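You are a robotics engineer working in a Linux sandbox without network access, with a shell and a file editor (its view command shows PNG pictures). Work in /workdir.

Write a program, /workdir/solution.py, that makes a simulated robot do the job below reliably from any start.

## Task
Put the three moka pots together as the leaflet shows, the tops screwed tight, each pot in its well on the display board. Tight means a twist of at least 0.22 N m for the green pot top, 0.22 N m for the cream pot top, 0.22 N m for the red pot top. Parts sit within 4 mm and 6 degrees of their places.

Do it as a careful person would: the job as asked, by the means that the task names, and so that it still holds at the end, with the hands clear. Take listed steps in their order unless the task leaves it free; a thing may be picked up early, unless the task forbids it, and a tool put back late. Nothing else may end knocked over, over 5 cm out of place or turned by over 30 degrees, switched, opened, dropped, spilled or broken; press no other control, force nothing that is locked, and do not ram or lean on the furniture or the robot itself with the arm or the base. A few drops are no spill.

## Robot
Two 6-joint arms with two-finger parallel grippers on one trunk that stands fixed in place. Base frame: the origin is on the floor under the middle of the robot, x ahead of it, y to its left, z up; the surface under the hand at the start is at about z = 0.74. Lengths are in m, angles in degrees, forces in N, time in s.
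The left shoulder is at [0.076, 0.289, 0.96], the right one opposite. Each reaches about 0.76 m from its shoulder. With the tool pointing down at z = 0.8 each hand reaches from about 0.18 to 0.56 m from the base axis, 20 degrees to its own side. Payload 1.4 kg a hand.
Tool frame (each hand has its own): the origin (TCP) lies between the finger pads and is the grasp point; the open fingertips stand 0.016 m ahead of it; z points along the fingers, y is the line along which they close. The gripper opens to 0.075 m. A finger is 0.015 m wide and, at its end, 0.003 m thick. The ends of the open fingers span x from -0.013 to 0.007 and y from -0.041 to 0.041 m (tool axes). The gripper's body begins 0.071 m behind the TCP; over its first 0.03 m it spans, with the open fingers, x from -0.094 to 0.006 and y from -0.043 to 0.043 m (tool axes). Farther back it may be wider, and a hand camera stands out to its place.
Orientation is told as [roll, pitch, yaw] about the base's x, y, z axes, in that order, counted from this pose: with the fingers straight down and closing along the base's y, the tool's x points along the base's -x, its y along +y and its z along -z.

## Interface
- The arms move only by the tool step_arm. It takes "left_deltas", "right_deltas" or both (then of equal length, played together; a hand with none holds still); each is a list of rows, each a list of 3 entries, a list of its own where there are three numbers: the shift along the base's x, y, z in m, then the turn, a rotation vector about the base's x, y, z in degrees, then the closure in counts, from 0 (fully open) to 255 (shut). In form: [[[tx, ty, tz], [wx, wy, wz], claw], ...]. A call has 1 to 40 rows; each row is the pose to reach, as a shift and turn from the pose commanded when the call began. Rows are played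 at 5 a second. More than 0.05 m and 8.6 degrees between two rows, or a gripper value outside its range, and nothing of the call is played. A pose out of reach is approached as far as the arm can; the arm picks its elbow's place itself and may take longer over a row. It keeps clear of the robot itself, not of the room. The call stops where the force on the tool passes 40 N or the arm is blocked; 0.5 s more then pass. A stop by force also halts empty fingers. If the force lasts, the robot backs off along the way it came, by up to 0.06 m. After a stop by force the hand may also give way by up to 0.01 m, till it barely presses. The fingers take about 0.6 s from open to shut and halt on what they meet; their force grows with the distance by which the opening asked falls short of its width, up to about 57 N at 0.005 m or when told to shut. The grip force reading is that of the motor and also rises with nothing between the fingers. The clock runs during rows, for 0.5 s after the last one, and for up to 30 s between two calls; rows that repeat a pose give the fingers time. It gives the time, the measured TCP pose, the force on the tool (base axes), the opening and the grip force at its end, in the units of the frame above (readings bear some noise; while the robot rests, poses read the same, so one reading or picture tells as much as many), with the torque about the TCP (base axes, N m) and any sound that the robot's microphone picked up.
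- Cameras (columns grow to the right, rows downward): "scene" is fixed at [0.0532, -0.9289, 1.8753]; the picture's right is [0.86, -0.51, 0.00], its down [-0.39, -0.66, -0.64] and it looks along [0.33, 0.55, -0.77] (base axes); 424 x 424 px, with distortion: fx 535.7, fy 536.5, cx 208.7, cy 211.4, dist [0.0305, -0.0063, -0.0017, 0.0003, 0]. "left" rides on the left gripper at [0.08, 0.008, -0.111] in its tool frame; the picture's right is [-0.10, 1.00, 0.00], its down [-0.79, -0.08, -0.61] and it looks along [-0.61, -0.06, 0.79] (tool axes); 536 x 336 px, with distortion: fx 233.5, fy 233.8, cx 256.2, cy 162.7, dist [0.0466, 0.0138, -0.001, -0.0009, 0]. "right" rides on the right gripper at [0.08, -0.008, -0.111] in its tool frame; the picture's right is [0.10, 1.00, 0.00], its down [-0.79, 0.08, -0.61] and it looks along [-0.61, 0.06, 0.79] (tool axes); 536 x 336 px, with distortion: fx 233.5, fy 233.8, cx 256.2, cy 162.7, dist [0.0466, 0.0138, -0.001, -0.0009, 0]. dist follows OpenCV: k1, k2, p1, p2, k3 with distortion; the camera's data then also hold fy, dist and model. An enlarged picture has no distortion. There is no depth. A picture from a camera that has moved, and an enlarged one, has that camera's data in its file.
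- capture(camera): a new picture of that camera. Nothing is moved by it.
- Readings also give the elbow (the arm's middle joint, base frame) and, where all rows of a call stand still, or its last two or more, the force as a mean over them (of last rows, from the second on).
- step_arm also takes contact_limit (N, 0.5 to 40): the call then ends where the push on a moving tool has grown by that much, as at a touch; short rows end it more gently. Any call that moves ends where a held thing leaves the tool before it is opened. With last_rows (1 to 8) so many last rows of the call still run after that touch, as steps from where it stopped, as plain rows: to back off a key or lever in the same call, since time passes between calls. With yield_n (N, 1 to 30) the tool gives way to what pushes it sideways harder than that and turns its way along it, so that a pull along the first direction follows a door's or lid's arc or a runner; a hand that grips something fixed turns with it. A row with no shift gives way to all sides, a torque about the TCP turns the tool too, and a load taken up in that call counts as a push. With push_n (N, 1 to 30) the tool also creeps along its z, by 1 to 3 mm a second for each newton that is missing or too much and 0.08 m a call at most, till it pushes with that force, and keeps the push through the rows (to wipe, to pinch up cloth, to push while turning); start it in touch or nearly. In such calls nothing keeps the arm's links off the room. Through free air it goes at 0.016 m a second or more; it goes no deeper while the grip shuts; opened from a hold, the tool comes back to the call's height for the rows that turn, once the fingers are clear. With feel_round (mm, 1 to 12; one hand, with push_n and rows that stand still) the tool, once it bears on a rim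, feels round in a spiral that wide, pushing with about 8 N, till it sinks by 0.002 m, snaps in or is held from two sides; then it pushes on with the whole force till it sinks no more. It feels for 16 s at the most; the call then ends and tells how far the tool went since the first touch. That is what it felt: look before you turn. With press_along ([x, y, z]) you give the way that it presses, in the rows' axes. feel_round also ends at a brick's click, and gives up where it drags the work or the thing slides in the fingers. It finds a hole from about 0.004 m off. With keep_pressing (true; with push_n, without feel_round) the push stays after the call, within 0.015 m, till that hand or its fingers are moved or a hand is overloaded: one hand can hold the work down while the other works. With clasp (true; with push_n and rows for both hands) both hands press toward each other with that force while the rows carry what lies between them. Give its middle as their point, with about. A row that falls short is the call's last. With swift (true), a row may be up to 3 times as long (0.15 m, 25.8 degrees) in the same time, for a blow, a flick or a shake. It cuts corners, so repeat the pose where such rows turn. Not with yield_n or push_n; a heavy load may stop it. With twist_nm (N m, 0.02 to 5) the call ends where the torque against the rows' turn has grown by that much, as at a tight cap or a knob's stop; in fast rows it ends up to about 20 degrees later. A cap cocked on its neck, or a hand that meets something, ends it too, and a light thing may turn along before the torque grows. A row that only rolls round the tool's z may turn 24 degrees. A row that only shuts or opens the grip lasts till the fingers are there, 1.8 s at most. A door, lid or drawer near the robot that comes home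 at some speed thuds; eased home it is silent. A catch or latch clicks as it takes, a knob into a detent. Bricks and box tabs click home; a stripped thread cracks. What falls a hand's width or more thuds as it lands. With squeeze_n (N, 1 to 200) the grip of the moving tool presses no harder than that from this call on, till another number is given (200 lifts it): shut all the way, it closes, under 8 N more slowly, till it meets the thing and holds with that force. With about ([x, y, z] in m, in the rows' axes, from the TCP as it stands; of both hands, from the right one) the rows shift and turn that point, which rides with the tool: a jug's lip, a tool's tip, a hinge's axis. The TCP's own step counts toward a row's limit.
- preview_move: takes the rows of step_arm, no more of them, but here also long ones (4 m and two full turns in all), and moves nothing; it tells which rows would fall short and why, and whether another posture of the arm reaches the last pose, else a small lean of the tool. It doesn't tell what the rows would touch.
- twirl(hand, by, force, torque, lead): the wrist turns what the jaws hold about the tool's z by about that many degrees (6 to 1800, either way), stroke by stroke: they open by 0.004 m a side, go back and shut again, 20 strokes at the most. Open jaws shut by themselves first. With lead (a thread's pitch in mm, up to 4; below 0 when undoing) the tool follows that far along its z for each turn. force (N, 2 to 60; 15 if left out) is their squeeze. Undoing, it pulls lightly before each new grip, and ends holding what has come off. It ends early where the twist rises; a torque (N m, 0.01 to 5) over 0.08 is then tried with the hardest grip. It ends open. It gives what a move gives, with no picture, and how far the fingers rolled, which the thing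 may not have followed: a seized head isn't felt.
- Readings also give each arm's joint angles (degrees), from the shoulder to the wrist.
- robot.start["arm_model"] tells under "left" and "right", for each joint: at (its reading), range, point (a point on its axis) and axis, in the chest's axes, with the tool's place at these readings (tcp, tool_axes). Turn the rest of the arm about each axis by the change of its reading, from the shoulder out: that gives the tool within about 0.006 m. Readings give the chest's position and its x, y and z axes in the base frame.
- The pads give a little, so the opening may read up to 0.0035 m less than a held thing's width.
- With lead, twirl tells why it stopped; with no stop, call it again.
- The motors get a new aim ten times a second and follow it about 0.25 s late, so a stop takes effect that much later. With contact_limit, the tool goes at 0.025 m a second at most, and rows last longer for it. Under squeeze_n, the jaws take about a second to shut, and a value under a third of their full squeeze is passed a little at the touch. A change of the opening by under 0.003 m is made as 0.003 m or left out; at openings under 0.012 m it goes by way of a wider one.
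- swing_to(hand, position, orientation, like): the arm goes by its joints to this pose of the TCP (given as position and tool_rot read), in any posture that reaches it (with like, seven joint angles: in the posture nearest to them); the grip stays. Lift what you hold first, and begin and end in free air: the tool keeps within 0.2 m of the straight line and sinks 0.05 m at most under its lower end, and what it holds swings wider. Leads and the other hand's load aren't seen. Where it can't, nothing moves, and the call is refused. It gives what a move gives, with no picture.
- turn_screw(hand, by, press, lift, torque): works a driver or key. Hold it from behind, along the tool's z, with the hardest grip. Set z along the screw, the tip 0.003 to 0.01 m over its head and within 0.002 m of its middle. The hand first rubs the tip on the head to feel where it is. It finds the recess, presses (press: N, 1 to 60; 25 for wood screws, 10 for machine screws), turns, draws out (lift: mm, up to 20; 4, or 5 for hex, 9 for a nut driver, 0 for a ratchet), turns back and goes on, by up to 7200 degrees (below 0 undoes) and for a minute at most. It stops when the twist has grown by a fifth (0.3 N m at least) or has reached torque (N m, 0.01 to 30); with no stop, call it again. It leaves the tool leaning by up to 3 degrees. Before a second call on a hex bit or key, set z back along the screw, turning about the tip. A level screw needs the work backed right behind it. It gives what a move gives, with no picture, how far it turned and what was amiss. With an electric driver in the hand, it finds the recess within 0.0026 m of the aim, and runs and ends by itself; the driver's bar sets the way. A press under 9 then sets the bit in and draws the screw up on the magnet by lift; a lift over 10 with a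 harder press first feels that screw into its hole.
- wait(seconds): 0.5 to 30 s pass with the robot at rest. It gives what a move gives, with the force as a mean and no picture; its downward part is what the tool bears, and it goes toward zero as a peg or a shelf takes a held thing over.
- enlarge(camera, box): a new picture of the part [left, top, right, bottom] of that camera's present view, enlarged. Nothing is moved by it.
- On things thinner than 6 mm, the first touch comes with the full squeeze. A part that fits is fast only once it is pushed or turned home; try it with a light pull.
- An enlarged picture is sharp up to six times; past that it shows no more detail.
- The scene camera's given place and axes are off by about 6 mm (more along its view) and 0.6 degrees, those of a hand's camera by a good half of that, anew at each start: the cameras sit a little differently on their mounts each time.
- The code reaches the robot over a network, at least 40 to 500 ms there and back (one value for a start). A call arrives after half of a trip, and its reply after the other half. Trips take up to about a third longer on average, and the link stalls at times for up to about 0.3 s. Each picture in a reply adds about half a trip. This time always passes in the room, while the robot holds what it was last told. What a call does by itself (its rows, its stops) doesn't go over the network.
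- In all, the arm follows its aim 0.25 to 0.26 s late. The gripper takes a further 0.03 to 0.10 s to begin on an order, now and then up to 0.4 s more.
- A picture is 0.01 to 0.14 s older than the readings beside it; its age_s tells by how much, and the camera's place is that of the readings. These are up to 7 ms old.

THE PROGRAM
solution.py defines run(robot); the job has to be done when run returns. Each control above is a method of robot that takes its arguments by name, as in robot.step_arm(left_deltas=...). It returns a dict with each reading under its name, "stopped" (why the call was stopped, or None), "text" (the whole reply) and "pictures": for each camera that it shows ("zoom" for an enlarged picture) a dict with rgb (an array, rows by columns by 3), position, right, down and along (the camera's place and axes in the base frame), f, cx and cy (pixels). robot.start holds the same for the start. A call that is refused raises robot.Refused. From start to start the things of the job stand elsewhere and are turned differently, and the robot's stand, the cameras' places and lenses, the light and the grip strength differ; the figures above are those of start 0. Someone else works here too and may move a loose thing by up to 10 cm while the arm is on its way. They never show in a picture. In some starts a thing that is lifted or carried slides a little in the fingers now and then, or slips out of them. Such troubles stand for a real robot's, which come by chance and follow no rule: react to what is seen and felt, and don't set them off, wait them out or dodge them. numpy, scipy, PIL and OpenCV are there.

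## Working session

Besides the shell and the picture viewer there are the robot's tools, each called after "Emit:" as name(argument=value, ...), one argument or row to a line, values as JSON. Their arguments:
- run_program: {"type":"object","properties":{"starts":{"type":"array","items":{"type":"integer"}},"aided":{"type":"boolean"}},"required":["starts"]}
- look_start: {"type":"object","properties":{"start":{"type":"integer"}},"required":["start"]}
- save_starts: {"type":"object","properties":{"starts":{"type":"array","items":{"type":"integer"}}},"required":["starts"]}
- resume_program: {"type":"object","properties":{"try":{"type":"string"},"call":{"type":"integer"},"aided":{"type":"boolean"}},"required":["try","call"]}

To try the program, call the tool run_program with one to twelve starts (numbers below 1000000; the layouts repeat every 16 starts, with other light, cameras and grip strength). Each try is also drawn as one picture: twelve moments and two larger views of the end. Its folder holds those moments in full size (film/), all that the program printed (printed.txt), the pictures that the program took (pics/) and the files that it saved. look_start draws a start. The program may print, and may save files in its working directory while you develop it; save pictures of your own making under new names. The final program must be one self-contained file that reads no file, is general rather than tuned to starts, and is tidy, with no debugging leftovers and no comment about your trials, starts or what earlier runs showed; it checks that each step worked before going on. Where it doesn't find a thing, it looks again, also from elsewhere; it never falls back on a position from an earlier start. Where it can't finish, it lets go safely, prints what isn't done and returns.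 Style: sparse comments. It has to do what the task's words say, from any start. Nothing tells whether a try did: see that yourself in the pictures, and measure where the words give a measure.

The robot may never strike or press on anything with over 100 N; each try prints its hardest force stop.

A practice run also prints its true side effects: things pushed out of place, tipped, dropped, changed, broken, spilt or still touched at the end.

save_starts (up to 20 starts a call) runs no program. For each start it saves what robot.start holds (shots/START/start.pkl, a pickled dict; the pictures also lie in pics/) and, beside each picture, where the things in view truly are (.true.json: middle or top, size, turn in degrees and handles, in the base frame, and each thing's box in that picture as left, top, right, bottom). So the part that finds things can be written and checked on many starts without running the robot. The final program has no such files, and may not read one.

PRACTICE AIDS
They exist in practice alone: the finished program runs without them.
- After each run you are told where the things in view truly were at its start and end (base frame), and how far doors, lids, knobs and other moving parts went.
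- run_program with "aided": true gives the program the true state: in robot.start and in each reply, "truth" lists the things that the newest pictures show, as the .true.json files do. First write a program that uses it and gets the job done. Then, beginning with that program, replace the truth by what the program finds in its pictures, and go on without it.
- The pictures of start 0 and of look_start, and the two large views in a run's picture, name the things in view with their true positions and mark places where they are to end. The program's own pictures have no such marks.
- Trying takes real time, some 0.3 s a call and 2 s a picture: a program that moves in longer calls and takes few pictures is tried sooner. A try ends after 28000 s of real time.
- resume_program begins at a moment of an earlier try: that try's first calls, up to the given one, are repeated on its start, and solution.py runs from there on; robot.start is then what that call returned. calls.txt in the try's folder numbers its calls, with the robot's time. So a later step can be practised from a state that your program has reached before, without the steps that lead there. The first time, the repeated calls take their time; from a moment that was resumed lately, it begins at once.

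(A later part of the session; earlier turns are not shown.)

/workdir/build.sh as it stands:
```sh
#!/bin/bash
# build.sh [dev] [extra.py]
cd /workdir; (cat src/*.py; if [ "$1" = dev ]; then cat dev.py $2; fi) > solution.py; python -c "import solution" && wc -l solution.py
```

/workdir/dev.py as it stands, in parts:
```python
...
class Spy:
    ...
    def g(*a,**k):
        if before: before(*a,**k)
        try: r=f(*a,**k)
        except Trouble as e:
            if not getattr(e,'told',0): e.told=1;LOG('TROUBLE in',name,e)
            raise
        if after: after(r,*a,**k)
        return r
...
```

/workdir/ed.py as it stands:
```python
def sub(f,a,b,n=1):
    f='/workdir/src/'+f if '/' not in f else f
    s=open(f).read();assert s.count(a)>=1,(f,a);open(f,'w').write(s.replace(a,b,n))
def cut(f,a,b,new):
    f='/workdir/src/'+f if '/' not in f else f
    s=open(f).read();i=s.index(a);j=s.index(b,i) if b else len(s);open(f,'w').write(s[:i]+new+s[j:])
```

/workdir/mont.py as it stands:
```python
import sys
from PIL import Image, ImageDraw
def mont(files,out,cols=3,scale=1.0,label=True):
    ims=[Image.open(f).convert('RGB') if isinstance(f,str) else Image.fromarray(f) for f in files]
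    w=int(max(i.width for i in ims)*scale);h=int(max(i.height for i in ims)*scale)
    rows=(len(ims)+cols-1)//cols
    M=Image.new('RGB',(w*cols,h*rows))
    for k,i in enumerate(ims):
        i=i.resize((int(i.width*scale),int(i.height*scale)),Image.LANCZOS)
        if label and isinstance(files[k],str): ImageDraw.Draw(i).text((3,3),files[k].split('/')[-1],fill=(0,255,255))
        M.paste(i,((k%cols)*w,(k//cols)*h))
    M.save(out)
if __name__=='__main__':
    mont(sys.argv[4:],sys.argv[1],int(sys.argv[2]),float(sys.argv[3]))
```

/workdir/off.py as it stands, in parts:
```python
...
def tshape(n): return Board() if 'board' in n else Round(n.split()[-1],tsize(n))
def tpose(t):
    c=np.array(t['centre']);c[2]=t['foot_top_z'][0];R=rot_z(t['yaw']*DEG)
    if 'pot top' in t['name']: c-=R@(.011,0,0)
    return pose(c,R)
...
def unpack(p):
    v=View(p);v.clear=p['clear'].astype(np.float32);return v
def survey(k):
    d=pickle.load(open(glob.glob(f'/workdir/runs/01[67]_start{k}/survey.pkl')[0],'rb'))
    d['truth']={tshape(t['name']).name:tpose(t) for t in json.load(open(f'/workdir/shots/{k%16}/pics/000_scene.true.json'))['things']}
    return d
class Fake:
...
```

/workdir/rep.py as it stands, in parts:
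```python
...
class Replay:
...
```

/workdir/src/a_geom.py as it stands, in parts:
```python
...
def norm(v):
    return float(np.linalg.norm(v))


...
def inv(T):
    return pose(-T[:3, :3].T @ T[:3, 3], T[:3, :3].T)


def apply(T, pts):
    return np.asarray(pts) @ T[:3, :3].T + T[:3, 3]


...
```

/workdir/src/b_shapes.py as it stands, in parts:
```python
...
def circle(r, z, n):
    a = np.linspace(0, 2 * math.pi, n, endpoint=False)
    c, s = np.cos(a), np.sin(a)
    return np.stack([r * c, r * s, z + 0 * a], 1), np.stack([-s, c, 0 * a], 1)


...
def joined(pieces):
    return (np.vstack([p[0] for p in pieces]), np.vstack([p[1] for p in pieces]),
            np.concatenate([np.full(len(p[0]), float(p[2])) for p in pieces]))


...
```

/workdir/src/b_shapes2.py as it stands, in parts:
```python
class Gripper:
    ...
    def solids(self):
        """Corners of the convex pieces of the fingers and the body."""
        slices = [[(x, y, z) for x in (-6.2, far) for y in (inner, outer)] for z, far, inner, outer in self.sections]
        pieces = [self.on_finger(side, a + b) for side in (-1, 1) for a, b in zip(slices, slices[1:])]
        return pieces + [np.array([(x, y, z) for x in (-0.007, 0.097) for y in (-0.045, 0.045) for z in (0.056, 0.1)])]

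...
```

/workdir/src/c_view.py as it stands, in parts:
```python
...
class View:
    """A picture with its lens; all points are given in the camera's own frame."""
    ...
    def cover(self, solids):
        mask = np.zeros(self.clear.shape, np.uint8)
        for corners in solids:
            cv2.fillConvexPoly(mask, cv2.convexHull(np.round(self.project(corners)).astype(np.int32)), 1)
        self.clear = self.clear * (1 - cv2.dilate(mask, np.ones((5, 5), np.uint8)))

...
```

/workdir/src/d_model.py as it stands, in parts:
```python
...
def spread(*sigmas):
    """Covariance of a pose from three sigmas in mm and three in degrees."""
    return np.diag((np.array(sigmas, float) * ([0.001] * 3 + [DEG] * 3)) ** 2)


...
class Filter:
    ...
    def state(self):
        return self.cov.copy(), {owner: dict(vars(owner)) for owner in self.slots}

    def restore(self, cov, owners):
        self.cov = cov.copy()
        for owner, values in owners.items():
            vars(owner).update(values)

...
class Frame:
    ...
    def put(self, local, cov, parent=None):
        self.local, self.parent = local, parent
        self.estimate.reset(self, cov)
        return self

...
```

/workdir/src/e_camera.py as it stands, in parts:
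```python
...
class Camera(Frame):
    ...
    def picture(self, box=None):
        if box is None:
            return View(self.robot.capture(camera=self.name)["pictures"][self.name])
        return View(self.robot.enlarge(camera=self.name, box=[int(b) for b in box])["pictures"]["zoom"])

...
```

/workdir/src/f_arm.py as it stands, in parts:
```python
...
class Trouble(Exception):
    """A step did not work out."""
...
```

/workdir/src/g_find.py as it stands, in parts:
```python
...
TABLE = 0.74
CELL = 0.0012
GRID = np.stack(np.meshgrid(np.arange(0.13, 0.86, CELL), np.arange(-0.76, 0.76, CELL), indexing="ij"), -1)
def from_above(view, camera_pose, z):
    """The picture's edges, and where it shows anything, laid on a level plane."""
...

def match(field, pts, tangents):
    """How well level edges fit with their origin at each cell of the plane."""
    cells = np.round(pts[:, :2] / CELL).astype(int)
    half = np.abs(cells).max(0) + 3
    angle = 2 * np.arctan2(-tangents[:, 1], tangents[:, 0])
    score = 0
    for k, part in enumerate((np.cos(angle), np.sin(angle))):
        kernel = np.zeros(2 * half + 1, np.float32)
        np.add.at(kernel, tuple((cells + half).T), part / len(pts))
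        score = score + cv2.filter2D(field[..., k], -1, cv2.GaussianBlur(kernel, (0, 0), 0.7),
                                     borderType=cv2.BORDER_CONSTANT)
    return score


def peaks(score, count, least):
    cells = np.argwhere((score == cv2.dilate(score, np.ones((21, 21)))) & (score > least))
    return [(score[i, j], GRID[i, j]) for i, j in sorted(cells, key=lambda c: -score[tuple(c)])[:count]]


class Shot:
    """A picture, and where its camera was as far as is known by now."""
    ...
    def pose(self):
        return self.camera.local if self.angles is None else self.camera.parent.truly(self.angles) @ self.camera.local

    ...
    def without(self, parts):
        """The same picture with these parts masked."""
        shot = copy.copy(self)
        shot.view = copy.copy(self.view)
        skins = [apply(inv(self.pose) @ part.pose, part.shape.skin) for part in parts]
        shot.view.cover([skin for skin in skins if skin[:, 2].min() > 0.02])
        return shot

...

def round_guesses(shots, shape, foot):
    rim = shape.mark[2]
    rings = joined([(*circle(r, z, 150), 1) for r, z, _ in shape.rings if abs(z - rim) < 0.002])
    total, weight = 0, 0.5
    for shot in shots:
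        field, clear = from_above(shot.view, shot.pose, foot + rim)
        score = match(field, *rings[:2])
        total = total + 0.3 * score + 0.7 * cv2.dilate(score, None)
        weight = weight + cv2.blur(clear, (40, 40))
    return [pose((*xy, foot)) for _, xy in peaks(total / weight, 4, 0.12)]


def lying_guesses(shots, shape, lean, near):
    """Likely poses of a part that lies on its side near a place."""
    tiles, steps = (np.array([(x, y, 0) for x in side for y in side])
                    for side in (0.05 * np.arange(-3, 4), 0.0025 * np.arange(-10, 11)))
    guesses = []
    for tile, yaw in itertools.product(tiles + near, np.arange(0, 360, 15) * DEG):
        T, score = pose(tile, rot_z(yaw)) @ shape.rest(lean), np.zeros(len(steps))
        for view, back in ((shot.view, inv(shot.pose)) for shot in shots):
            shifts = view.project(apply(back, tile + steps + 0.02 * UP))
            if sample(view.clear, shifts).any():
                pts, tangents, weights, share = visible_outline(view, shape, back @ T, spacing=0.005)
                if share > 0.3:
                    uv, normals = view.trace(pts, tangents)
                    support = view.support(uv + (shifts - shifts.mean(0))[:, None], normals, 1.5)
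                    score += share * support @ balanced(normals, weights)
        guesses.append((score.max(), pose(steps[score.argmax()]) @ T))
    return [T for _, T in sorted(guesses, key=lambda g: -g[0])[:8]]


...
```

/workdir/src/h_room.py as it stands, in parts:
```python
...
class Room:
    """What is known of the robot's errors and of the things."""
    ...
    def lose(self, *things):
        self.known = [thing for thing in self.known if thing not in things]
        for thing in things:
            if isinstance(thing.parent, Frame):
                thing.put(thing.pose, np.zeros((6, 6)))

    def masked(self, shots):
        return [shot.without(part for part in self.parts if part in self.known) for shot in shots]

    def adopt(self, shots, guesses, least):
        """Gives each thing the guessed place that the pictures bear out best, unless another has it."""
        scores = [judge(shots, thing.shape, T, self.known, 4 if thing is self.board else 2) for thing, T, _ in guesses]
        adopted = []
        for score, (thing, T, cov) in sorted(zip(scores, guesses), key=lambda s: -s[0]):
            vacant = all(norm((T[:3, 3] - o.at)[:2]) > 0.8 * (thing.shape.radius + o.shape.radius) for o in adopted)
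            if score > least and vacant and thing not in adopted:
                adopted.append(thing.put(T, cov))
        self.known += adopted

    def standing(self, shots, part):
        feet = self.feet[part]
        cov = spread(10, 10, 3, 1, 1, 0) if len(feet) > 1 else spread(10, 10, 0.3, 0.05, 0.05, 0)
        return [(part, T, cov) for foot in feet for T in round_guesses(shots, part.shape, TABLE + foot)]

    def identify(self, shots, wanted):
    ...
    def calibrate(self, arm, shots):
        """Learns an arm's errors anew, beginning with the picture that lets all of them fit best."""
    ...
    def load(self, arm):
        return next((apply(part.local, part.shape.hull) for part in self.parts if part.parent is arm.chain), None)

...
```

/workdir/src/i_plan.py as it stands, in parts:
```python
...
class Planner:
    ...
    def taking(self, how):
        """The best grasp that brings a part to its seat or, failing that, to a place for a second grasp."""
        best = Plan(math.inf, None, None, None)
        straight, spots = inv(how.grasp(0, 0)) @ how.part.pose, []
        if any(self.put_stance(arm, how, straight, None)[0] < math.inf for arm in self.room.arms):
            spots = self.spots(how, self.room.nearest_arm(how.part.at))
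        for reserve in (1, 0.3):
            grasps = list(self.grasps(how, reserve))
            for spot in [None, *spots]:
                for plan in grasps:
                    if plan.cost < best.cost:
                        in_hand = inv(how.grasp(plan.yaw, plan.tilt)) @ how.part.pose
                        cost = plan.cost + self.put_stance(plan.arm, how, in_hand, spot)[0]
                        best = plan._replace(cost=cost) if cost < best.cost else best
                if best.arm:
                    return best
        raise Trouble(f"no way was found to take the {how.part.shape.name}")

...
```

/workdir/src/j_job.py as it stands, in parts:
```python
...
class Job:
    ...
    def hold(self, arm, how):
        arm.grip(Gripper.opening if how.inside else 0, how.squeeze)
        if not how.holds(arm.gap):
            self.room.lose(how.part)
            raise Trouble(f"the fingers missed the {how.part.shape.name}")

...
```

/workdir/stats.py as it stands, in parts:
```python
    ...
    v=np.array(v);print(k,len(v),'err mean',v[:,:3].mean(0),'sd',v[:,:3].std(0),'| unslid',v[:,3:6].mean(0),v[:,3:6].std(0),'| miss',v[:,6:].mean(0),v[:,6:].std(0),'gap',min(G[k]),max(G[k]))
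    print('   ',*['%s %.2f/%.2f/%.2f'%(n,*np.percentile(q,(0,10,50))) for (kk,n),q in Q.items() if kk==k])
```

```bash
cd /workdir && cat t6.py; cat ed.py; cat exp_survey.py | head -40
```

```text
from off import *
import collections
R=collections.defaultdict(list)
for k in range(16,32):
    d,E,arms,shots,T=setup(k,True)
    pickle.dump([(s.pose) for s in shots],open(f'tmp/sp{k}.pkl','wb'))
    for s,sg in zip(shots,d['sights']):
        for n,t in T.items():
            if t not in sg or not sg[t].credible or sg[t].share<.7 or t.shape.kind=='board': continue
            eye=apply(inv(t.pose),s.pose[:3,3]);sh=t.shape
            P=list(sh.patches)
            if sh.kind=='lid': P+=[(circle(.008,.019,40)[0],'side'),(np.vstack([circle(.008,.019,40)[0],circle(.0075,.026,40)[0]]),'both')]
            if sh.kind=='plate': P+=[(circle(.008,.0076,40)[0],'mid')]
            for pts,w in P:
                c,seen=s.colours(apply(t.pose,pts));seen&=~sh.hides(pts,eye)
                if seen.sum()<6: continue
                c=c[seen]
                if w in('black','side','both','mid'): R[sh.kind,w].append(np.percentile(c.max(1),25))
                else:
                    R[sh.kind,w,'g75'].append(np.percentile((c[:,1]+5)/(c[:,[0,2]].max(1)+5),75));R[sh.kind,w,'g25'].append(np.percentile((c[:,1]+5)/(c[:,[0,2]].max(1)+5),25))
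for k,v in sorted(R.items()): print(k,len(v),np.percentile(v,[0,5,50,95,100]))
def sub(f,a,b,n=1):
    f='/workdir/src/'+f if '/' not in f else f
    s=open(f).read();assert s.count(a)>=1,(f,a);open(f,'w').write(s.replace(a,b,n))
def cut(f,a,b,new):
    f='/workdir/src/'+f if '/' not in f else f
    s=open(f).read();i=s.index(a);j=s.index(b,i) if b else len(s);open(f,'w').write(s[:i]+new+s[j:])
TABLE=.74
AREA=np.array([(x,y,TABLE+z) for x in np.arange(.16,.82,.02) for y in np.arange(-.72,.72,.02) for z in (0,.07)])
def pack(v):
    r,d,a,p=v.given[:3].T
    return dict(rgb=np.clip(v.rgb+.5,0,255).astype(np.uint8),f=v.focal[0],fy=v.focal[1],cx=v.centre[0]+.5,cy=v.centre[1]+.5,dist=v.dist,right=r,down=d,along=a,position=p,clear=v.clear>.5)
def run(robot):
    E=Filter();arms=[Arm(robot,E,'left'),Arm(robot,E,'right')];v0=View(robot.start['pictures']['scene'])
    sc=Camera(E,robot,'scene').put(v0.given,spread(6,6,6,.5,.5,.5));out=dict(hand=[],start={k:v for k,v in robot.start.items()})
    for a in arms:
        def hidden(q):
            v=View(robot.start['pictures']['scene']);v.cover([apply(inv(v.given),c) for c in a.solids(q)])
            return -sample(v.clear,v.project(apply(inv(v.given),AREA))).sum()+10*abs(q[0])
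        q=min((np.radians([s*a.side,-15,25,-10,0,0]) for s in (50,80,110,135)),key=hidden)
        a.move(up(a.pose,1.0-a.pose[2,3]));print(q[0]/DEG,a.bend(q))
    out['q']=[a.chain.angles for a in arms]
    out['whole']=pack(sc.picture());out['mosaic']=pack(sc.mosaic(AREA))
    for a in arms:
        q0=a.chain.angles
        for s,r,t in ((45,.24,8),(15,.33,28),(-30,.33,28),(-45,.27,5)):
            y=s*a.side*DEG;st=a.swing(hp(a.chain.base+rot_z(y)@(r,0,.03),y,t*DEG))
            if st: print(st)
            out['hand'].append((a.name,a.gap,pack(a.camera.picture())))
        a.bend(q0)
    pickle.dump(out,open('survey.pkl','wb'))
```

```bash
cd /workdir && cp -r src tmp/src_bak4 && cat > t23.py <<'EOF'
# survey stress: each part re-found under masks, and phantom score when it is absent
import sys;sys.path.insert(0,'/workdir')
from rep import *
import off
def stored(k):
    d=survey(k);room=Room(Fake(d['start']));v=unpack(d['mosaic']);room.scene.put(v.given,spread(6,6,6,.5,.5,.5))
    for a,q in zip(room.arms,d['q']): v.cover([apply(inv(v.given),c) for c in a.solids(q)])
    shots=[Shot(v,room.scene)];loose=room.things;room.identify(shots,loose)
    for a in room.arms:
        some=[]
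        for h,gap,p in d['hand']:
            if h==a.name: a.camera.picture=lambda box=None:View(p);some.append(Shot(a.picture(),a.camera))
        room.calibrate(a,some);shots+=some
    room.identify(shots,loose);m=[t.shape.name for t in loose if t not in room.known]
    room.identify(shots,[t for t in loose if t not in room.known])
    return room,shots,{n:T[:3,3] for n,T in d['truth'].items()},m
def replayed(r):
    R=Replay(r,1e9);job=Job(R);idf=Room.identify;S=[]
    def I(room,shots,wanted): idf(room,shots,wanted);S.append((shots,[t.shape.name for t in wanted]))
    Room.identify=I;job.survey();Room.identify=idf
    k=int(r.split('start')[1])%16
    tr={tshape(t['name']).name:tpose(t)[:3,3] for c in('scene','left','right') for t in json.load(open(f'/workdir/shots/{k}/pics/000_{c}.true.json'))['things']}
    return job.room,S[-1][0],tr,S[-1][1]
J=off.judge;sc=[]
def j(*a): s=J(*a);sc.append((s,a[2][:3,3]));return s
off.judge=j
for a in sys.argv[1:]:
    room,shots,tr,m=stored(int(a)) if a.isdigit() else replayed(a)
    out=[]
    wrong=[t.shape.name for t in room.parts if t not in room.known or (t.shape.name in tr and norm(t.at-tr[t.shape.name])>.035)]
    full=room.masked(shots);known=list(room.known)
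    for t in room.parts:
        if t not in known or t.shape.size==1: continue
        at=t.at.copy();state=room.estimate.state()
        room.lose(t);rest=room.masked(shots);sc.clear();room.adopt(rest,room.standing(rest,t),9)
        good=max([s for s,p in sc if norm(p-at)<.015],default=0)
        sc.clear();room.adopt(full,[g for g in room.standing(full,t) if norm((g[1][:3,3]-at)[:2])>1.6*t.shape.radius],9);bad=max([s for s,p in sc],default=0)
        if good<.4 or bad>.27: out.append('%s %.2f/%.2f'%(t.shape.name,good,bad))
        room.known=list(known);room.estimate.restore(*state)
    print(a,'late',m,'WRONG' if wrong else '',wrong,' | '.join(out),flush=True)
EOF
export OMP_NUM_THREADS=1 OPENBLAS_NUM_THREADS=1
(timeout 570 python t23.py 16 17 18 19 > tmp/o1.txt 2>&1 &  timeout 570 python t23.py 031_start120 24 25 26 > tmp/o2.txt 2>&1; wait); cat tmp/o1.txt tmp/o2.txt
```

```text
16 late []  [] small plate 0.72/0.30 | green lid 0.00/0.37 | large plate 0.72/0.31 | red lid 0.00/0.22
17 late []  [] small plate 0.68/0.28 | green lid 0.00/0.36 | large plate 0.68/0.32 | red lid 0.00/0.26
18 late []  [] small funnel 0.64/0.31 | small plate 0.69/0.37 | green lid 0.00/0.36 | large plate 0.72/0.37 | red lid 0.00/0.38
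19 late []  [] small plate 0.68/0.36 | green lid 0.00/0.30 | large plate 0.70/0.34 | red lid 0.00/0.21
031_start120 late ['green lid'] WRONG ['green lid'] small plate 0.73/0.30 | green lid 0.37/0.28 | large funnel 0.68/0.30 | red lid 0.69/0.31
24 late []  [] small funnel 0.58/0.27 | green lid 0.00/0.39 | red lid 0.00/0.22
25 late []  [] small plate 0.66/0.27 | green lid 0.00/0.29 | large plate 0.67/0.32 | red lid 0.00/0.25
26 late []  [] small funnel 0.61/0.28 | small plate 0.67/0.31 | green lid 0.00/0.35 | large plate 0.69/0.36 | red lid 0.00/0.28
```

```bash
cd /workdir && cat > tmp/e.py <<'EOF'
from ed import *
cut('g_find.py','def match(','def peaks(','''def gather(plane, pts, weights):
    """The weighted mean of a plane's values at these points, with their origin at each of its cells."""
    cells = np.round(pts[:, :2] / CELL).astype(int)
    half = np.abs(cells).max(0) + 3
    kernel = np.zeros(2 * half + 1, np.float32)
    np.add.at(kernel, tuple((cells + half).T), weights / len(pts))
    return cv2.filter2D(plane, -1, cv2.GaussianBlur(kernel, (0, 0), 0.7), borderType=cv2.BORDER_CONSTANT)


def match(field, pts, tangents):
    """How well level edges fit at each cell of the plane."""
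    angle = 2 * np.arctan2(-tangents[:, 1], tangents[:, 0])
    return gather(field[..., 0], pts, np.cos(angle)) + gather(field[..., 1], pts, np.sin(angle))


def vacant(xy, shape, others):
    """Whether a shape has room at these places."""
    return np.all([np.linalg.norm(xy - o.at[:2], axis=-1) > 0.8 * (shape.radius + o.shape.radius) for o in others], 0)


''')
cut('g_find.py','def round_guesses(','def lying_guesses(','''def round_guesses(shots, shape, foot, others):
    rim = shape.mark[2]
    pts, tangents, weights = joined([(*circle(r, z, 150), 1) for r, z, _ in shape.rings if abs(z - rim) < 0.002])
    total, weight = 0, 0.5
    for shot in shots:
        field, clear = from_above(shot.view, shot.pose, foot + rim)
        score = match(field, pts, tangents)
        total = total + 0.3 * score + 0.7 * cv2.dilate(score, None)
        weight = weight + gather(clear, pts, weights)
    return [pose((*xy, foot)) for _, xy in peaks(vacant(GRID, shape, others) * total / weight, 4, 0.12)]


''')
cut('h_room.py','    def masked(','    def adopt(','''    def known_parts(self):
        return [part for part in self.parts if part in self.known]

    def masked(self, shots):
        return [shot.without(self.known_parts()) for shot in shots]

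''')
sub('h_room.py','''            vacant = all(norm((T[:3, 3] - o.at)[:2]) > 0.8 * (thing.shape.radius + o.shape.radius) for o in adopted)
            if score > least and vacant and thing not in adopted:''','''            if score > least and thing not in adopted and vacant(T[:2, 3], thing.shape, adopted):''')
sub('h_room.py','''        feet = self.feet[part]
''','''        feet, others = self.feet[part], self.known_parts()
''')
sub('h_room.py','round_guesses(shots, part.shape, TABLE + foot)]','round_guesses(shots, part.shape, TABLE + foot, others)]')
EOF
PYTHONPATH=. python tmp/e.py; export OMP_NUM_THREADS=1 OPENBLAS_NUM_THREADS=1
(timeout 570 python t23.py 16 17 18 19 > tmp/o1.txt 2>&1 &  timeout 570 python t23.py 031_start120 24 25 26 > tmp/o2.txt 2>&1; wait); cat tmp/o1.txt tmp/o2.txt
```

```text
16 late []  [] large plate 0.72/0.38
17 late []  [] large plate 0.68/0.38
18 late []  [] small funnel 0.64/0.30 | small plate 0.69/0.32 | large plate 0.72/0.39
19 late []  [] small funnel 0.64/0.28 | large plate 0.70/0.34
031_start120 late ['green lid']  [] large plate 0.75/0.32
24 late []  [] 
25 late []  [] 
26 late []  [] small funnel 0.61/0.27 | large plate 0.69/0.30
```

```bash
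cd /workdir && cat > tmp/e.py <<'EOF'
from ed import *
sub('i_plan.py','''        raise Trouble(f"no way was found to take the {how.part.shape.name}")''','''        self.room.lose(how.part)
        raise Trouble(f"no way was found to take the {how.part.shape.name}")''')
EOF
PYTHONPATH=. python tmp/e.py; export OMP_NUM_THREADS=1 OPENBLAS_NUM_THREADS=1
(timeout 1500 python t23.py 20 21 22 23 031_start123 029_start105 029_start106 > tmp/o1.txt 2>&1 &  timeout 1500 python t23.py 27 28 29 30 31 031_start124 029_start104 > tmp/o2.txt 2>&1; wait); cat tmp/o1.txt tmp/o2.txt
```

```text
Still running in the background as job /tmp/bash_jobs.1000/e8433c704fff (pid 3349).
```

```bash
cd /workdir && cat tmp/o1.txt tmp/o2.txt; ./build.sh dev; awk 'length>120' src/*.py
```

```text
20 late []  [] small funnel 0.57/0.30 | small plate 0.66/0.35 | large plate 0.66/0.41
21 late ['cream lid']  [] large plate 0.61/0.36
22 late []  [] small plate 0.75/0.27 | large funnel 0.60/0.31 | large plate 0.75/0.35
23 late []  [] small plate 0.70/0.32 | large plate 0.68/0.38
031_start123 late []  [] large plate 0.73/0.37
029_start105 late []  [] large plate 0.73/0.31
029_start106 late []  [] small funnel 0.66/0.30 | small plate 0.71/0.32 | large funnel 0.64/0.32 | large plate 0.74/0.32
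27 late ['red lid']  [] large plate 0.69/0.35
28 late []  [] large boiler 0.55/0.33 | large funnel 0.67/0.31 | large plate 0.70/0.35
29 late []  [] small plate 0.71/0.34 | large plate 0.75/0.37
30 late []  [] small funnel 0.59/0.30 | small plate 0.68/0.28 | large plate 0.70/0.36
31 late []  [] small funnel 0.59/0.30 | large plate 0.72/0.36
031_start124 late []  [] large funnel 0.69/0.29 | large plate 0.74/0.34
029_start104 late []  [] small funnel 0.69/0.29 | large plate 0.82/0.31
1919 solution.py
```

Emit:
run_program(
  starts=[136,125,126,127,129,130],
)

```text
start 136: the program ran to its end; ended at 1024 s after 608 calls; force stops 0; side effects: none; picture: runs/032_start136/film.png
truly, at the start (base frame, m): beech display board middle [0.291, -0.014, 0.749], turned -87.0 degrees; small boiler middle [0.372, 0.41, 0.766], turned 55.0 degrees; small coffee funnel middle [0.485, -0.1, 0.768], turned -90.0 degrees; small filter plate middle [0.411, 0.06, 0.762], turned -90.0 degrees; green pot lid middle [0.273, -0.433, 0.754], turned 165.0 degrees; medium boiler middle [0.244, 0.25, 0.77], turned -93.0 degrees; medium coffee funnel middle [0.485, 0.06, 0.772], turned -90.0 degrees; medium filter plate middle [0.411, -0.02, 0.762], turned -90.0 degrees; cream pot lid middle [0.255, 0.428, 0.754], turned 18.0 degrees; large boiler middle [0.37, 0.276, 0.774], turned -106.0 degrees; large coffee funnel middle [0.509, 0.182, 0.77], turned 100.0 degrees; large filter plate middle [0.411, -0.1, 0.762], turned -90.0 degrees; red pot lid middle [0.628, 0.324, 0.754], turned -149.0 degrees; green pot top middle [0.439, -0.204, 0.773], turned 13.0 degrees; cream pot top middle [0.29, -0.331, 0.777], turned 11.0 degrees; red pot top middle [0.457, -0.366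, 0.781], turned -68.0 degrees
truly, at the end (base frame, m): beech display board middle [0.29, -0.015, 0.749], turned -87.0 degrees; small boiler middle [0.288, 0.12, 0.778], turned -109.0 degrees; green pot lid middle [0.288, 0.119, 0.869], turned -80.0 degrees; medium boiler middle [0.294, -0.008, 0.782], turned 143.0 degrees; cream pot lid middle [0.294, -0.008, 0.885], turned -87.0 degrees; large boiler middle [0.301, -0.145, 0.786], turned 166.0 degrees; red pot lid middle [0.302, -0.146, 0.901], turned 146.0 degrees; green pot top middle [0.288, 0.109, 0.827], turned -90.0 degrees; cream pot top middle [0.295, -0.019, 0.839], turned -86.0 degrees; red pot top middle [0.302, -0.156, 0.851], turned -86.0 degrees
all three pots are put together

start 125: the program ran to its end; ended at 1015 s after 620 calls; force stops 0; side effects: none; picture: runs/032_start125/film.png
truly, at the start (base frame, m): beech display board middle [0.304, -0.13, 0.749], turned -92.0 degrees; small boiler middle [0.555, 0.16, 0.766], turned 80.0 degrees; small coffee funnel middle [0.516, -0.172, 0.768], turned -95.0 degrees; small filter plate middle [0.455, -0.007, 0.762], turned -95.0 degrees; green pot lid middle [0.309, -0.518, 0.754], turned -84.0 degrees; medium boiler middle [0.302, 0.351, 0.77], turned 175.0 degrees; medium coffee funnel middle [0.568, -0.015, 0.766], turned 95.0 degrees; medium filter plate middle [0.448, -0.087, 0.762], turned -95.0 degrees; cream pot lid middle [0.3, 0.158, 0.754], turned 82.0 degrees; large boiler middle [0.43, 0.16, 0.774], turned 80.0 degrees; large coffee funnel middle [0.522, -0.093, 0.776], turned -95.0 degrees; large filter plate middle [0.442, -0.167, 0.762], turned -95.0 degrees; red pot lid middle [0.46, 0.355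, 0.754], turned 143.0 degrees; green pot top middle [0.509, -0.321, 0.773], turned 10.0 degrees; cream pot top middle [0.291, -0.391, 0.777], turned 7.0 degrees; red pot top middle [0.558, -0.452, 0.781], turned -26.0 degrees
truly, at the end (base frame, m): beech display board middle [0.303, -0.13, 0.749], turned -92.0 degrees; small boiler middle [0.313, 0.006, 0.778], turned -80.0 degrees; green pot lid middle [0.313, 0.005, 0.869], turned 8.0 degrees; medium boiler middle [0.309, -0.126, 0.782], turned 85.0 degrees; cream pot lid middle [0.309, -0.125, 0.885], turned 55.0 degrees; large boiler middle [0.303, -0.259, 0.786], turned -34.0 degrees; red pot lid middle [0.304, -0.26, 0.901], turned 69.0 degrees; green pot top middle [0.313, -0.005, 0.827], turned -93.0 degrees; cream pot top middle [0.309, -0.137, 0.839], turned -91.0 degrees; red pot top middle [0.302, -0.27, 0.851], turned -93.0 degrees
all three pots are put together

start 126: the program ran to its end; ended at 1091 s after 673 calls; force stops 0; side effects: none; picture: runs/032_start126/film.png
truly, at the start (base frame, m): beech display board middle [0.334, 0.032, 0.749], turned -87.0 degrees; small boiler middle [0.613, 0.284, 0.766], turned 103.0 degrees; small coffee funnel middle [0.516, -0.372, 0.762], turned 166.0 degrees; small filter plate middle [0.461, 0.11, 0.762], turned -90.0 degrees; green pot lid middle [0.271, -0.387, 0.754], turned -79.0 degrees; medium boiler middle [0.474, 0.481, 0.77], turned -16.0 degrees; medium coffee funnel middle [0.564, 0.13, 0.766], turned -149.0 degrees; medium filter plate middle [0.461, 0.03, 0.762], turned -90.0 degrees; cream pot lid middle [0.255, 0.34, 0.754], turned 97.0 degrees; large boiler middle [0.364, 0.325, 0.774], turned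 76.0 degrees; large coffee funnel middle [0.504, 0.256, 0.77], turned -176.0 degrees; large filter plate middle [0.461, -0.05, 0.762], turned -90.0 degrees; red pot lid middle [0.309, 0.546, 0.754], turned -135.0 degrees; green pot top middle [0.526, -0.245, 0.773], turned 72.0 degrees; cream pot top middle [0.253, -0.255, 0.777], turned -93.0 degrees; red pot top middle [0.386, -0.242, 0.781], turned 7.0 degrees
truly, at the end (base frame, m): beech display board middle [0.333, 0.032, 0.749], turned -87.0 degrees; small boiler middle [0.331, 0.166, 0.778], turned -108.0 degrees; green pot lid middle [0.33, 0.165, 0.869], turned 44.0 degrees; medium boiler middle [0.338, 0.038, 0.782], turned 7.0 degrees; cream pot lid middle [0.338, 0.038, 0.885], turned 0.0 degrees; large boiler middle [0.343, -0.097, 0.786], turned 173.0 degrees; red pot lid middle [0.344, -0.097, 0.901], turned 124.0 degrees; green pot top middle [0.331, 0.155, 0.827], turned -87.0 degrees; cream pot top middle [0.339, 0.027, 0.839], turned -86.0 degrees; red pot top middle [0.344, -0.108, 0.851], turned -88.0 degrees
medium boiler: the medium boiler is not where it was
all three pots are put together

start 127: the program ran to its end; ended at 981 s after 603 calls; force stops 0; side effects: none; picture: runs/032_start127/film.png
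truly, at the start (base frame, m): beech display board middle [0.346, 0.035, 0.749], turned -88.0 degrees; small boiler middle [0.552, 0.228, 0.766], turned -169.0 degrees; small coffee funnel middle [0.55, -0.044, 0.768], turned -95.0 degrees; small filter plate middle [0.49, 0.122, 0.762], turned -95.0 degrees; green pot lid middle [0.456, -0.385, 0.754], turned -158.0 degrees; medium boiler middle [0.339, 0.324, 0.77], turned -23.0 degrees; medium coffee funnel middle [0.564, 0.115, 0.772], turned -95.0 degrees; medium filter plate middle [0.484, 0.042, 0.762], turned -95.0 degrees; cream pot lid middle [0.313, 0.488, 0.754], turned 21.0 degrees; large boiler middle [0.451, 0.312, 0.774], turned 7.0 degrees; large coffee funnel middle [0.557, 0.036, 0.776], turned -95.0 degrees; large filter plate middle [0.477, -0.038, 0.762], turned -95.0 degrees; red pot lid middle [0.619, 0.44, 0.754], turned 138.0 degrees; green pot top middle [0.397, -0.231, 0.773], turned -179.0 degrees; cream pot top middle [0.288, -0.323, 0.777], turned -177.0 degrees; red pot top middle [0.577, -0.287, 0.781], turned 177.0 degrees
truly, at the end (base frame, m): beech display board middle [0.345, 0.035, 0.749], turned -89.0 degrees; small boiler middle [0.347, 0.17, 0.778], turned -6.0 degrees; green pot lid middle [0.348, 0.171, 0.869], turned -87.0 degrees; medium boiler middle [0.35, 0.039, 0.782], turned 101.0 degrees; cream pot lid middle [0.349, 0.038, 0.885], turned -59.0 degrees; large boiler middle [0.354, -0.095, 0.786], turned 50.0 degrees; red pot lid middle [0.353, -0.095, 0.901], turned 70.0 degrees; green pot top middle [0.347, 0.159, 0.827], turned -90.0 degrees; cream pot top middle [0.35, 0.028, 0.839], turned -88.0 degrees; red pot top middle [0.354, -0.106, 0.851], turned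 -88.0 degrees
all three pots are put together

start 129: the program ran to its end; ended at 1084 s after 644 calls; force stops 0; side effects: none; picture: runs/032_start129/film.png
truly, at the start (base frame, m): beech display board middle [0.323, -0.068, 0.749], turned -92.0 degrees; small boiler middle [0.308, 0.346, 0.766], turned -130.0 degrees; small coffee funnel middle [0.57, -0.132, 0.768], turned -81.0 degrees; small filter plate middle [0.473, 0.015, 0.762], turned -81.0 degrees; green pot lid middle [0.294, -0.462, 0.754], turned 10.0 degrees; medium boiler middle [0.521, 0.142, 0.77], turned 164.0 degrees; medium coffee funnel middle [0.573, 0.027, 0.766], turned -81.0 degrees; medium filter plate middle [0.485, -0.064, 0.762], turned -81.0 degrees; cream pot lid middle [0.326, 0.207, 0.754], turned 99.0 degrees; large boiler middle [0.644, 0.191, 0.774], turned 92.0 degrees; large coffee funnel middle [0.558, -0.053, 0.776], turned -81.0 degrees; large filter plate middle [0.497, -0.143, 0.762], turned -81.0 degrees; red pot lid middle [0.548, 0.307, 0.754], turned 36.0 degrees; green pot top middle [0.561, -0.249, 0.773], turned -7.0 degrees; cream pot top middle [0.313, -0.339, 0.777], turned 9.0 degrees; red pot top middle [0.518, -0.401, 0.781], turned -128.0 degrees
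truly, at the end (base frame, m): beech display board middle [0.322, -0.068, 0.749], turned -92.0 degrees; small boiler middle [0.332, 0.066, 0.778], turned 74.0 degrees; green pot lid middle [0.332, 0.067, 0.869], turned -13.0 degrees; medium boiler middle [0.326, -0.062, 0.782], turned 9.0 degrees; cream pot lid middle [0.327, -0.061, 0.885], turned 65.0 degrees; large boiler middle [0.322, -0.199, 0.786], turned 72.0 degrees; red pot lid middle [0.322, -0.198, 0.901], turned -28.0 degrees; green pot top middle [0.332, 0.055, 0.827], turned -93.0 degrees; cream pot top middle [0.326, -0.072, 0.839], turned -90.0 degrees; red pot top middle [0.322, -0.21, 0.851], turned -90.0 degrees
all three pots are put together

start 130: the program ran to its end; ended at 1207 s after 650 calls; force stops 0; side effects: none; picture: runs/032_start130/film.png
truly, at the start (base frame, m): beech display board middle [0.275, -0.024, 0.749], turned -97.0 degrees; small boiler middle [0.52, 0.265, 0.766], turned -147.0 degrees; small coffee funnel middle [0.532, -0.128, 0.762], turned -98.0 degrees; small filter plate middle [0.411, 0.06, 0.762], turned -90.0 degrees; green pot lid middle [0.323, -0.436, 0.754], turned 123.0 degrees; medium boiler middle [0.241, 0.288, 0.77], turned 76.0 degrees; medium coffee funnel middle [0.519, 0.06, 0.766], turned -94.0 degrees; medium filter plate middle [0.411, -0.02, 0.762], turned -90.0 degrees; cream pot lid middle [0.221, 0.428, 0.754], turned 100.0 degrees; large boiler middle [0.372, 0.302, 0.774], turned -81.0 degrees; large coffee funnel middle [0.485, -0.02, 0.776], turned -90.0 degrees; large filter plate middle [0.411, -0.1, 0.762], turned -90.0 degrees; red pot lid middle [0.354, 0.427, 0.754], turned -122.0 degrees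; green pot top middle [0.435, -0.241, 0.773], turned -4.0 degrees; cream pot top middle [0.264, -0.3, 0.777], turned 34.0 degrees; red pot top middle [0.526, -0.375, 0.781], turned -99.0 degrees
truly, at the end (base frame, m): beech display board middle [0.274, -0.025, 0.749], turned -97.0 degrees; small boiler middle [0.297, 0.109, 0.778], turned 53.0 degrees; green pot lid middle [0.298, 0.108, 0.869], turned -147.0 degrees; medium boiler middle [0.281, -0.02, 0.782], turned -130.0 degrees; cream pot lid middle [0.281, -0.021, 0.885], turned -26.0 degrees; large boiler middle [0.263, -0.156, 0.786], turned -157.0 degrees; red pot lid middle [0.264, -0.155, 0.901], turned 150.0 degrees; green pot top middle [0.296, 0.098, 0.827], turned -96.0 degrees; cream pot top middle [0.28, -0.031, 0.839], turned -98.0 degrees; red pot top middle [0.262, -0.167, 0.851], turned -95.0 degrees
medium boiler: the medium boiler is not where it was
small boiler: stopped in row 3 (left hand): the held thing left the tool; the commanded pose is now the measured one
all three pots are put together
```

View /workdir/runs/032_start130/film.png

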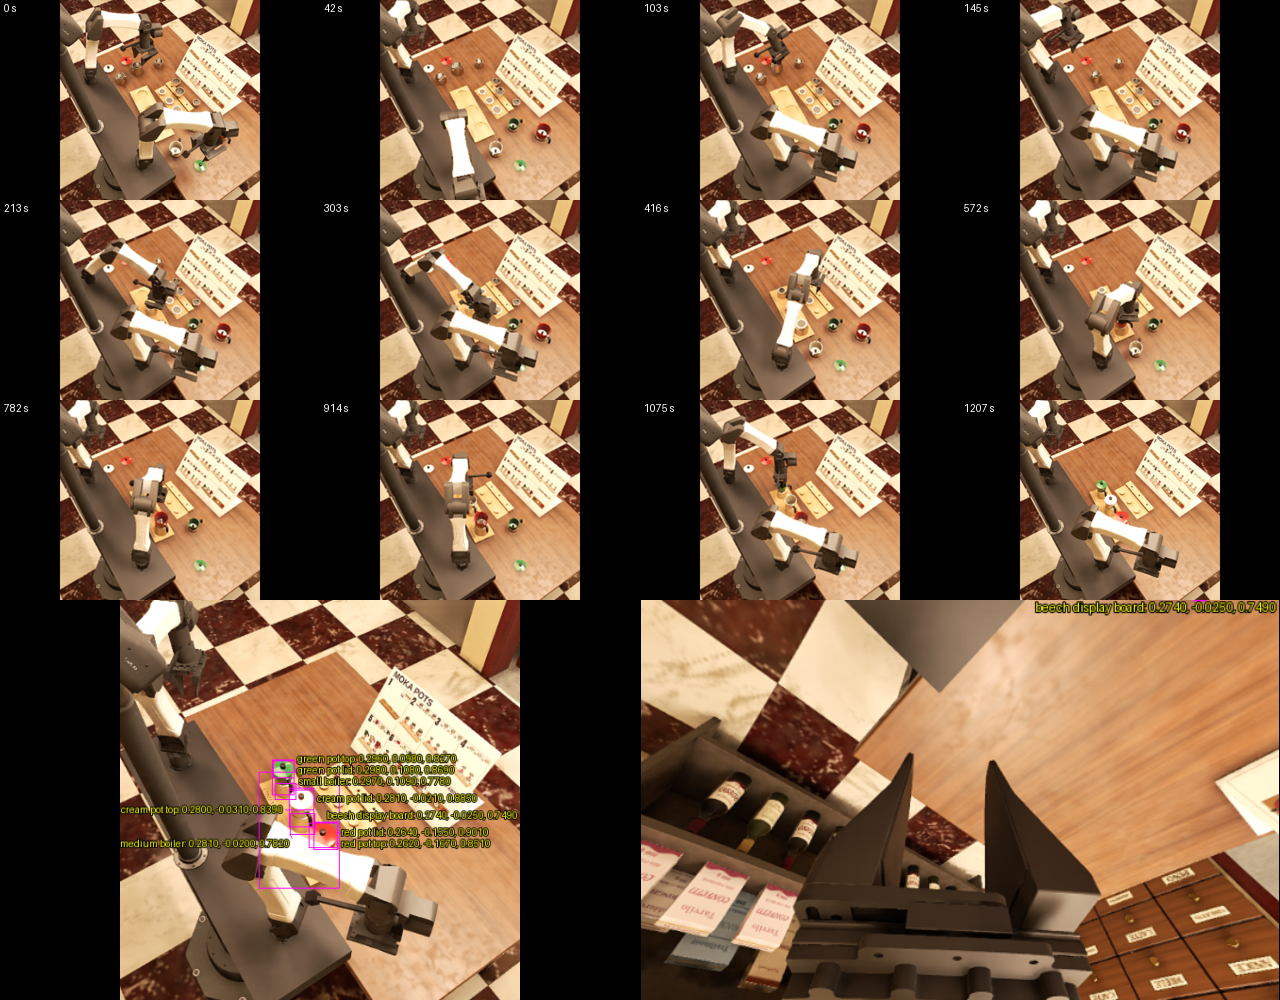

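```bash
cd /workdir && cat sumlog.py; python sumlog.py 032 | cut -c1-200 | head -90
```

```text
import sys,glob,re,numpy as np
for d in sys.argv[1:]:
  for f in sorted(glob.glob(f'/workdir/runs/{d}*/log.txt')):
    print('==',f.split('/')[-2]);tw=[];q=[]
    for l in open(f):
        l=l.rstrip()
        m=re.search(r'slid \[(.*?)\]',l)
        v=np.array(m.group(1).split(),float) if m else np.zeros(5)
        if ' stroke' in l: tw.append(l.split()[6])
        if 'TURN' in l: tw.append('|')
        s=re.search(r' see (\S+) (\S+)',l)
        if re.search('TROUBLE|NOT SEATED|STIR|EVENT|END|CRASH|GAP|WRONG|retrieve|missing \[\'',l) or np.abs(v[:3]).max()>3.5 or np.abs(v[3:]).max()>6 or (s and float(s.group(1))<.36): print(re.sub(' +',' ',l)[:170])
    print(' '.join(tw))
== 032_start125
#11 p9 t8 identify 1 missing ['display board', 'cream top', 'red top'] [] median err
#561 p123 t925 see 0.00 0.00 display board [ 300.2 -129.5 740.3] tilt 0.0 yaw -92
#620 p138 t1015 END cpu 120 []
| 0.09 0.07 0.06 0.35 0.36 | 0.24 | 0.06 0.06 0.10 0.36 0.35 | 0.06 0.02 0.04 0.24 0.30 0.34 0.29 | 0.31
== 032_start126
#15 p13 t7 identify 1 missing ['cream top', 'red top'] [] median err
#66 p31 t118 TROUBLE in look the medium boiler is not where it was
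#76 p35 t128 retrieve True medium boiler [ 408.5 461.4 739.7] tilt 0.3 yaw -0
#673 p150 t1091 END cpu 123 []
| 0.07 0.05 0.05 0.27 0.48 0.44 | 0.30 | 0.07 0.02 0.04 0.30 0.35 0.41 | 0.06 0.07 0.04 0.25 0.32 0.28 0.41 | 0.27
== 032_start127
#543 p124 t892 see 0.00 0.00 display board [ 341.3 31.8 740.4] tilt 0.0 yaw -89
#603 p139 t981 END cpu 116 []
| 0.11 0.14 0.12 0.39 0.47 0.62 | 0.08 0.07 0.10 0.28 0.38 | 0.07 0.07 0.07 0.31 0.34 0.31
== 032_start129
#50 p27 t98 GAP 60.5 -> 59.8
#51 p28 t98 see 0.48 0.85 large boiler [ 385.5 -103.4 822.9] tilt 2.6 yaw -50 slid [-6. -0.3 -2.7 -0.9 0.6]
#53 p29 t100 see 0.50 0.85 large boiler [ 308.5 -168.8 808.4] tilt 1.2 yaw -52 slid [-6. -0.2 -2.9 -1. 0.5]
#56 p30 t103 see 0.54 0.88 large boiler [ 324.6 -195.8 768.4] tilt 1.0 yaw -51 slid [-5.5 0.1 -3.6 -0.6 0.2]
#584 p129 t1002 see 0.00 0.00 display board [326. -69.5 740.3] tilt 0.1 yaw -93
#586 p130 t1004 see 0.77 0.92 red lid [ 308.2 -177.2 945.2] tilt 0.6 slid [-2.9 0.8 -3.7 -0.4 -0.3]
#589 p131 t1007 see 0.82 0.93 red lid [ 323.4 -199.7 904. ] tilt 0.5 slid [-2.7 0.7 -3.9 -0.2 -0.2]
#644 p144 t1084 END cpu 117 []
| 0.10 0.09 0.07 0.33 0.45 0.45 | 0.09 0.12 0.08 0.27 0.42 0.45 0.43 | 0.09 0.08 0.06 0.27 0.30 0.31 0.39 | 0.47
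== 032_start130
#68 p33 t129 TROUBLE in look the medium boiler is not where it was
#94 p41 t166 retrieve True medium boiler [ 333.8 227.2 739.7] tilt 0.2 yaw -0
#130 p50 t232 EVENT {'stopped': 'stopped in row 3 (left hand): the held thing left the tool; the commanded pose is now the measured one', 'stopped in row 3 (left hand)': 
#130 p50 t232 TROUBLE in play stopped in row 3 (left hand): the held thing left the tool; the commanded pose is now the measured one
#149 p58 t257 retrieve True small boiler [ 296.6 89.5 751.8] tilt 0.4 yaw -0
#592 p139 t1113 see 0.00 0.00 display board [271.8 -43.3 740.3] tilt 0.0 yaw -99
#650 p154 t1207 END cpu 136 []
| 0.07 -0.02 0.04 0.24 0.43 0.45 | 0.06 0.05 0.09 0.17 0.40 0.31 0.42 | 0.09 0.09 0.10 0.31 0.32
== 032_start136
#12 p10 t7 identify 1 missing ['cream lid'] [] median err
#548 p119 t936 see 0.00 0.00 display board [285.6 -21.8 740.3] tilt 0.0 yaw -88
#608 p134 t1024 END cpu 117 []
| 0.03 -0.00 0.04 0.26 0.40 0.44 | 0.04 0.06 0.03 0.25 0.36 0.34 0.41 | 0.07 0.13 0.11 0.30 0.47/workdir/sumlog.py:12: SyntaxWarning: invalid escape sequence '\['
  if re.search('TROUBLE|NOT SEATED|STIR|EVENT|END|CRASH|GAP|WRONG|retrieve|missing \[\'',l) or np.abs(v[:3]).max()>3.5 or np.abs(v[3:]).max()>6 or (s and float(s.group(1))<.36): print(re.sub(' +',' ',l)[:170])
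```

```bash
cd /workdir && cat > t24.py <<'EOF'
import sys,glob,re,numpy as np
for f in sorted(sum((glob.glob(f'/workdir/runs/{d}*/log.txt') for d in sys.argv[1:]),[])):
    S={};
    for l in open(f):
        if 'TURN' in l: n=l.split()[-2]
        if ' stroke' in l:
            v=np.array([x.split('/') for x in l.split() if x.count('/')==2],float)[:-2]
            S.setdefault(n,[]).append(v)
    out=[]
    for n,s in S.items():
        run=np.vstack(s[:3]);al=np.vstack(s);b=np.median(run[:,0]);t=al[al[:,0]>b+.17]
        if len(t): out.append('%s run %.2f net mean %.2f peak %.2f lag %.1f F %.0f n%d'%(n,b,t[:,0].mean()-b,t[:,0].max()-b,t[:,1].max()-np.median(run[:,1]),t[:,2].mean(),len(t)))
    print(f.split('/')[-2][-8:],' | '.join(out))
EOF
python t24.py 026 031 032
```

```text
_start70 red run 0.04 net mean 0.40 peak 0.45 lag 2.6 F 19 n4 | cream run 0.05 net mean 0.33 peak 0.42 lag 2.5 F 22 n16 | green run 0.06 net mean 0.30 peak 0.45 lag 1.6 F 24 n3
_start71 red run 0.07 net mean 0.37 peak 0.41 lag 3.2 F 21 n4 | cream run 0.08 net mean 0.35 peak 0.49 lag 2.9 F 22 n10
_start72 cream run 0.07 net mean 0.34 peak 0.45 lag 2.9 F 22 n15 | green run 0.09 net mean 0.35 peak 0.44 lag 2.2 F 24 n4
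_start73 red run 0.12 net mean 0.36 peak 0.44 lag 3.0 F 20 n9 | cream run 0.08 net mean 0.38 peak 0.43 lag 2.8 F 22 n6 | green run 0.09 net mean 0.29 peak 0.40 lag 2.4 F 24 n14
_start74 
_start75 cream run 0.05 net mean 0.34 peak 0.50 lag 2.9 F 23 n17
start120 red run 0.05 net mean 0.41 peak 0.51 lag 3.0 F 20 n12 | cream run 0.06 net mean 0.36 peak 0.40 lag 3.0 F 22 n5 | green run 0.09 net mean 0.29 peak 0.39 lag 2.2 F 24 n15
start123 red run 0.07 net mean 0.36 peak 0.45 lag 3.5 F 21 n4 | cream run 0.06 net mean 0.33 peak 0.43 lag 2.5 F 22 n19 | green run 0.08 net mean 0.31 peak 0.53 lag 2.6 F 24 n13
start124 red run 0.07 net mean 0.40 peak 0.47 lag 2.5 F 20 n13 | cream run 0.08 net mean 0.34 peak 0.38 lag 2.6 F 21 n5 | green run 0.08 net mean 0.29 peak 0.38 lag 2.2 F 24 n16
start125 red run 0.11 net mean 0.38 peak 0.42 lag 3.0 F 20 n3 | cream run 0.10 net mean 0.33 peak 0.44 lag 2.2 F 22 n5 | green run 0.06 net mean 0.30 peak 0.36 lag 2.2 F 24 n17
start126 red run 0.06 net mean 0.39 peak 0.52 lag 2.7 F 20 n15 | cream run 0.06 net mean 0.34 peak 0.40 lag 2.5 F 22 n9 | green run 0.07 net mean 0.31 peak 0.43 lag 2.7 F 24 n18
start127 red run 0.14 net mean 0.38 peak 0.53 lag 3.5 F 20 n9 | cream run 0.08 net mean 0.33 peak 0.40 lag 3.1 F 23 n6 | green run 0.09 net mean 0.31 peak 0.39 lag 2.2 F 24 n10
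start129 red run 0.10 net mean 0.39 peak 0.44 lag 3.2 F 20 n11 | cream run 0.11 net mean 0.34 peak 0.46 lag 2.6 F 22 n16 | green run 0.10 net mean 0.31 peak 0.39 lag 2.4 F 24 n15
start130 red run 0.07 net mean 0.38 peak 0.48 lag 2.7 F 20 n12 | cream run 0.08 net mean 0.35 peak 0.43 lag 2.9 F 22 n16 | green run 0.08 net mean 0.32 peak 0.38 lag 2.2 F 24 n4
start136 red run 0.05 net mean 0.40 peak 0.52 lag 3.0 F 21 n12 | cream run 0.06 net mean 0.35 peak 0.48 lag 2.9 F 22 n16 | green run 0.10 net mean 0.34 peak 0.45 lag 2.7 F 25 n4
```

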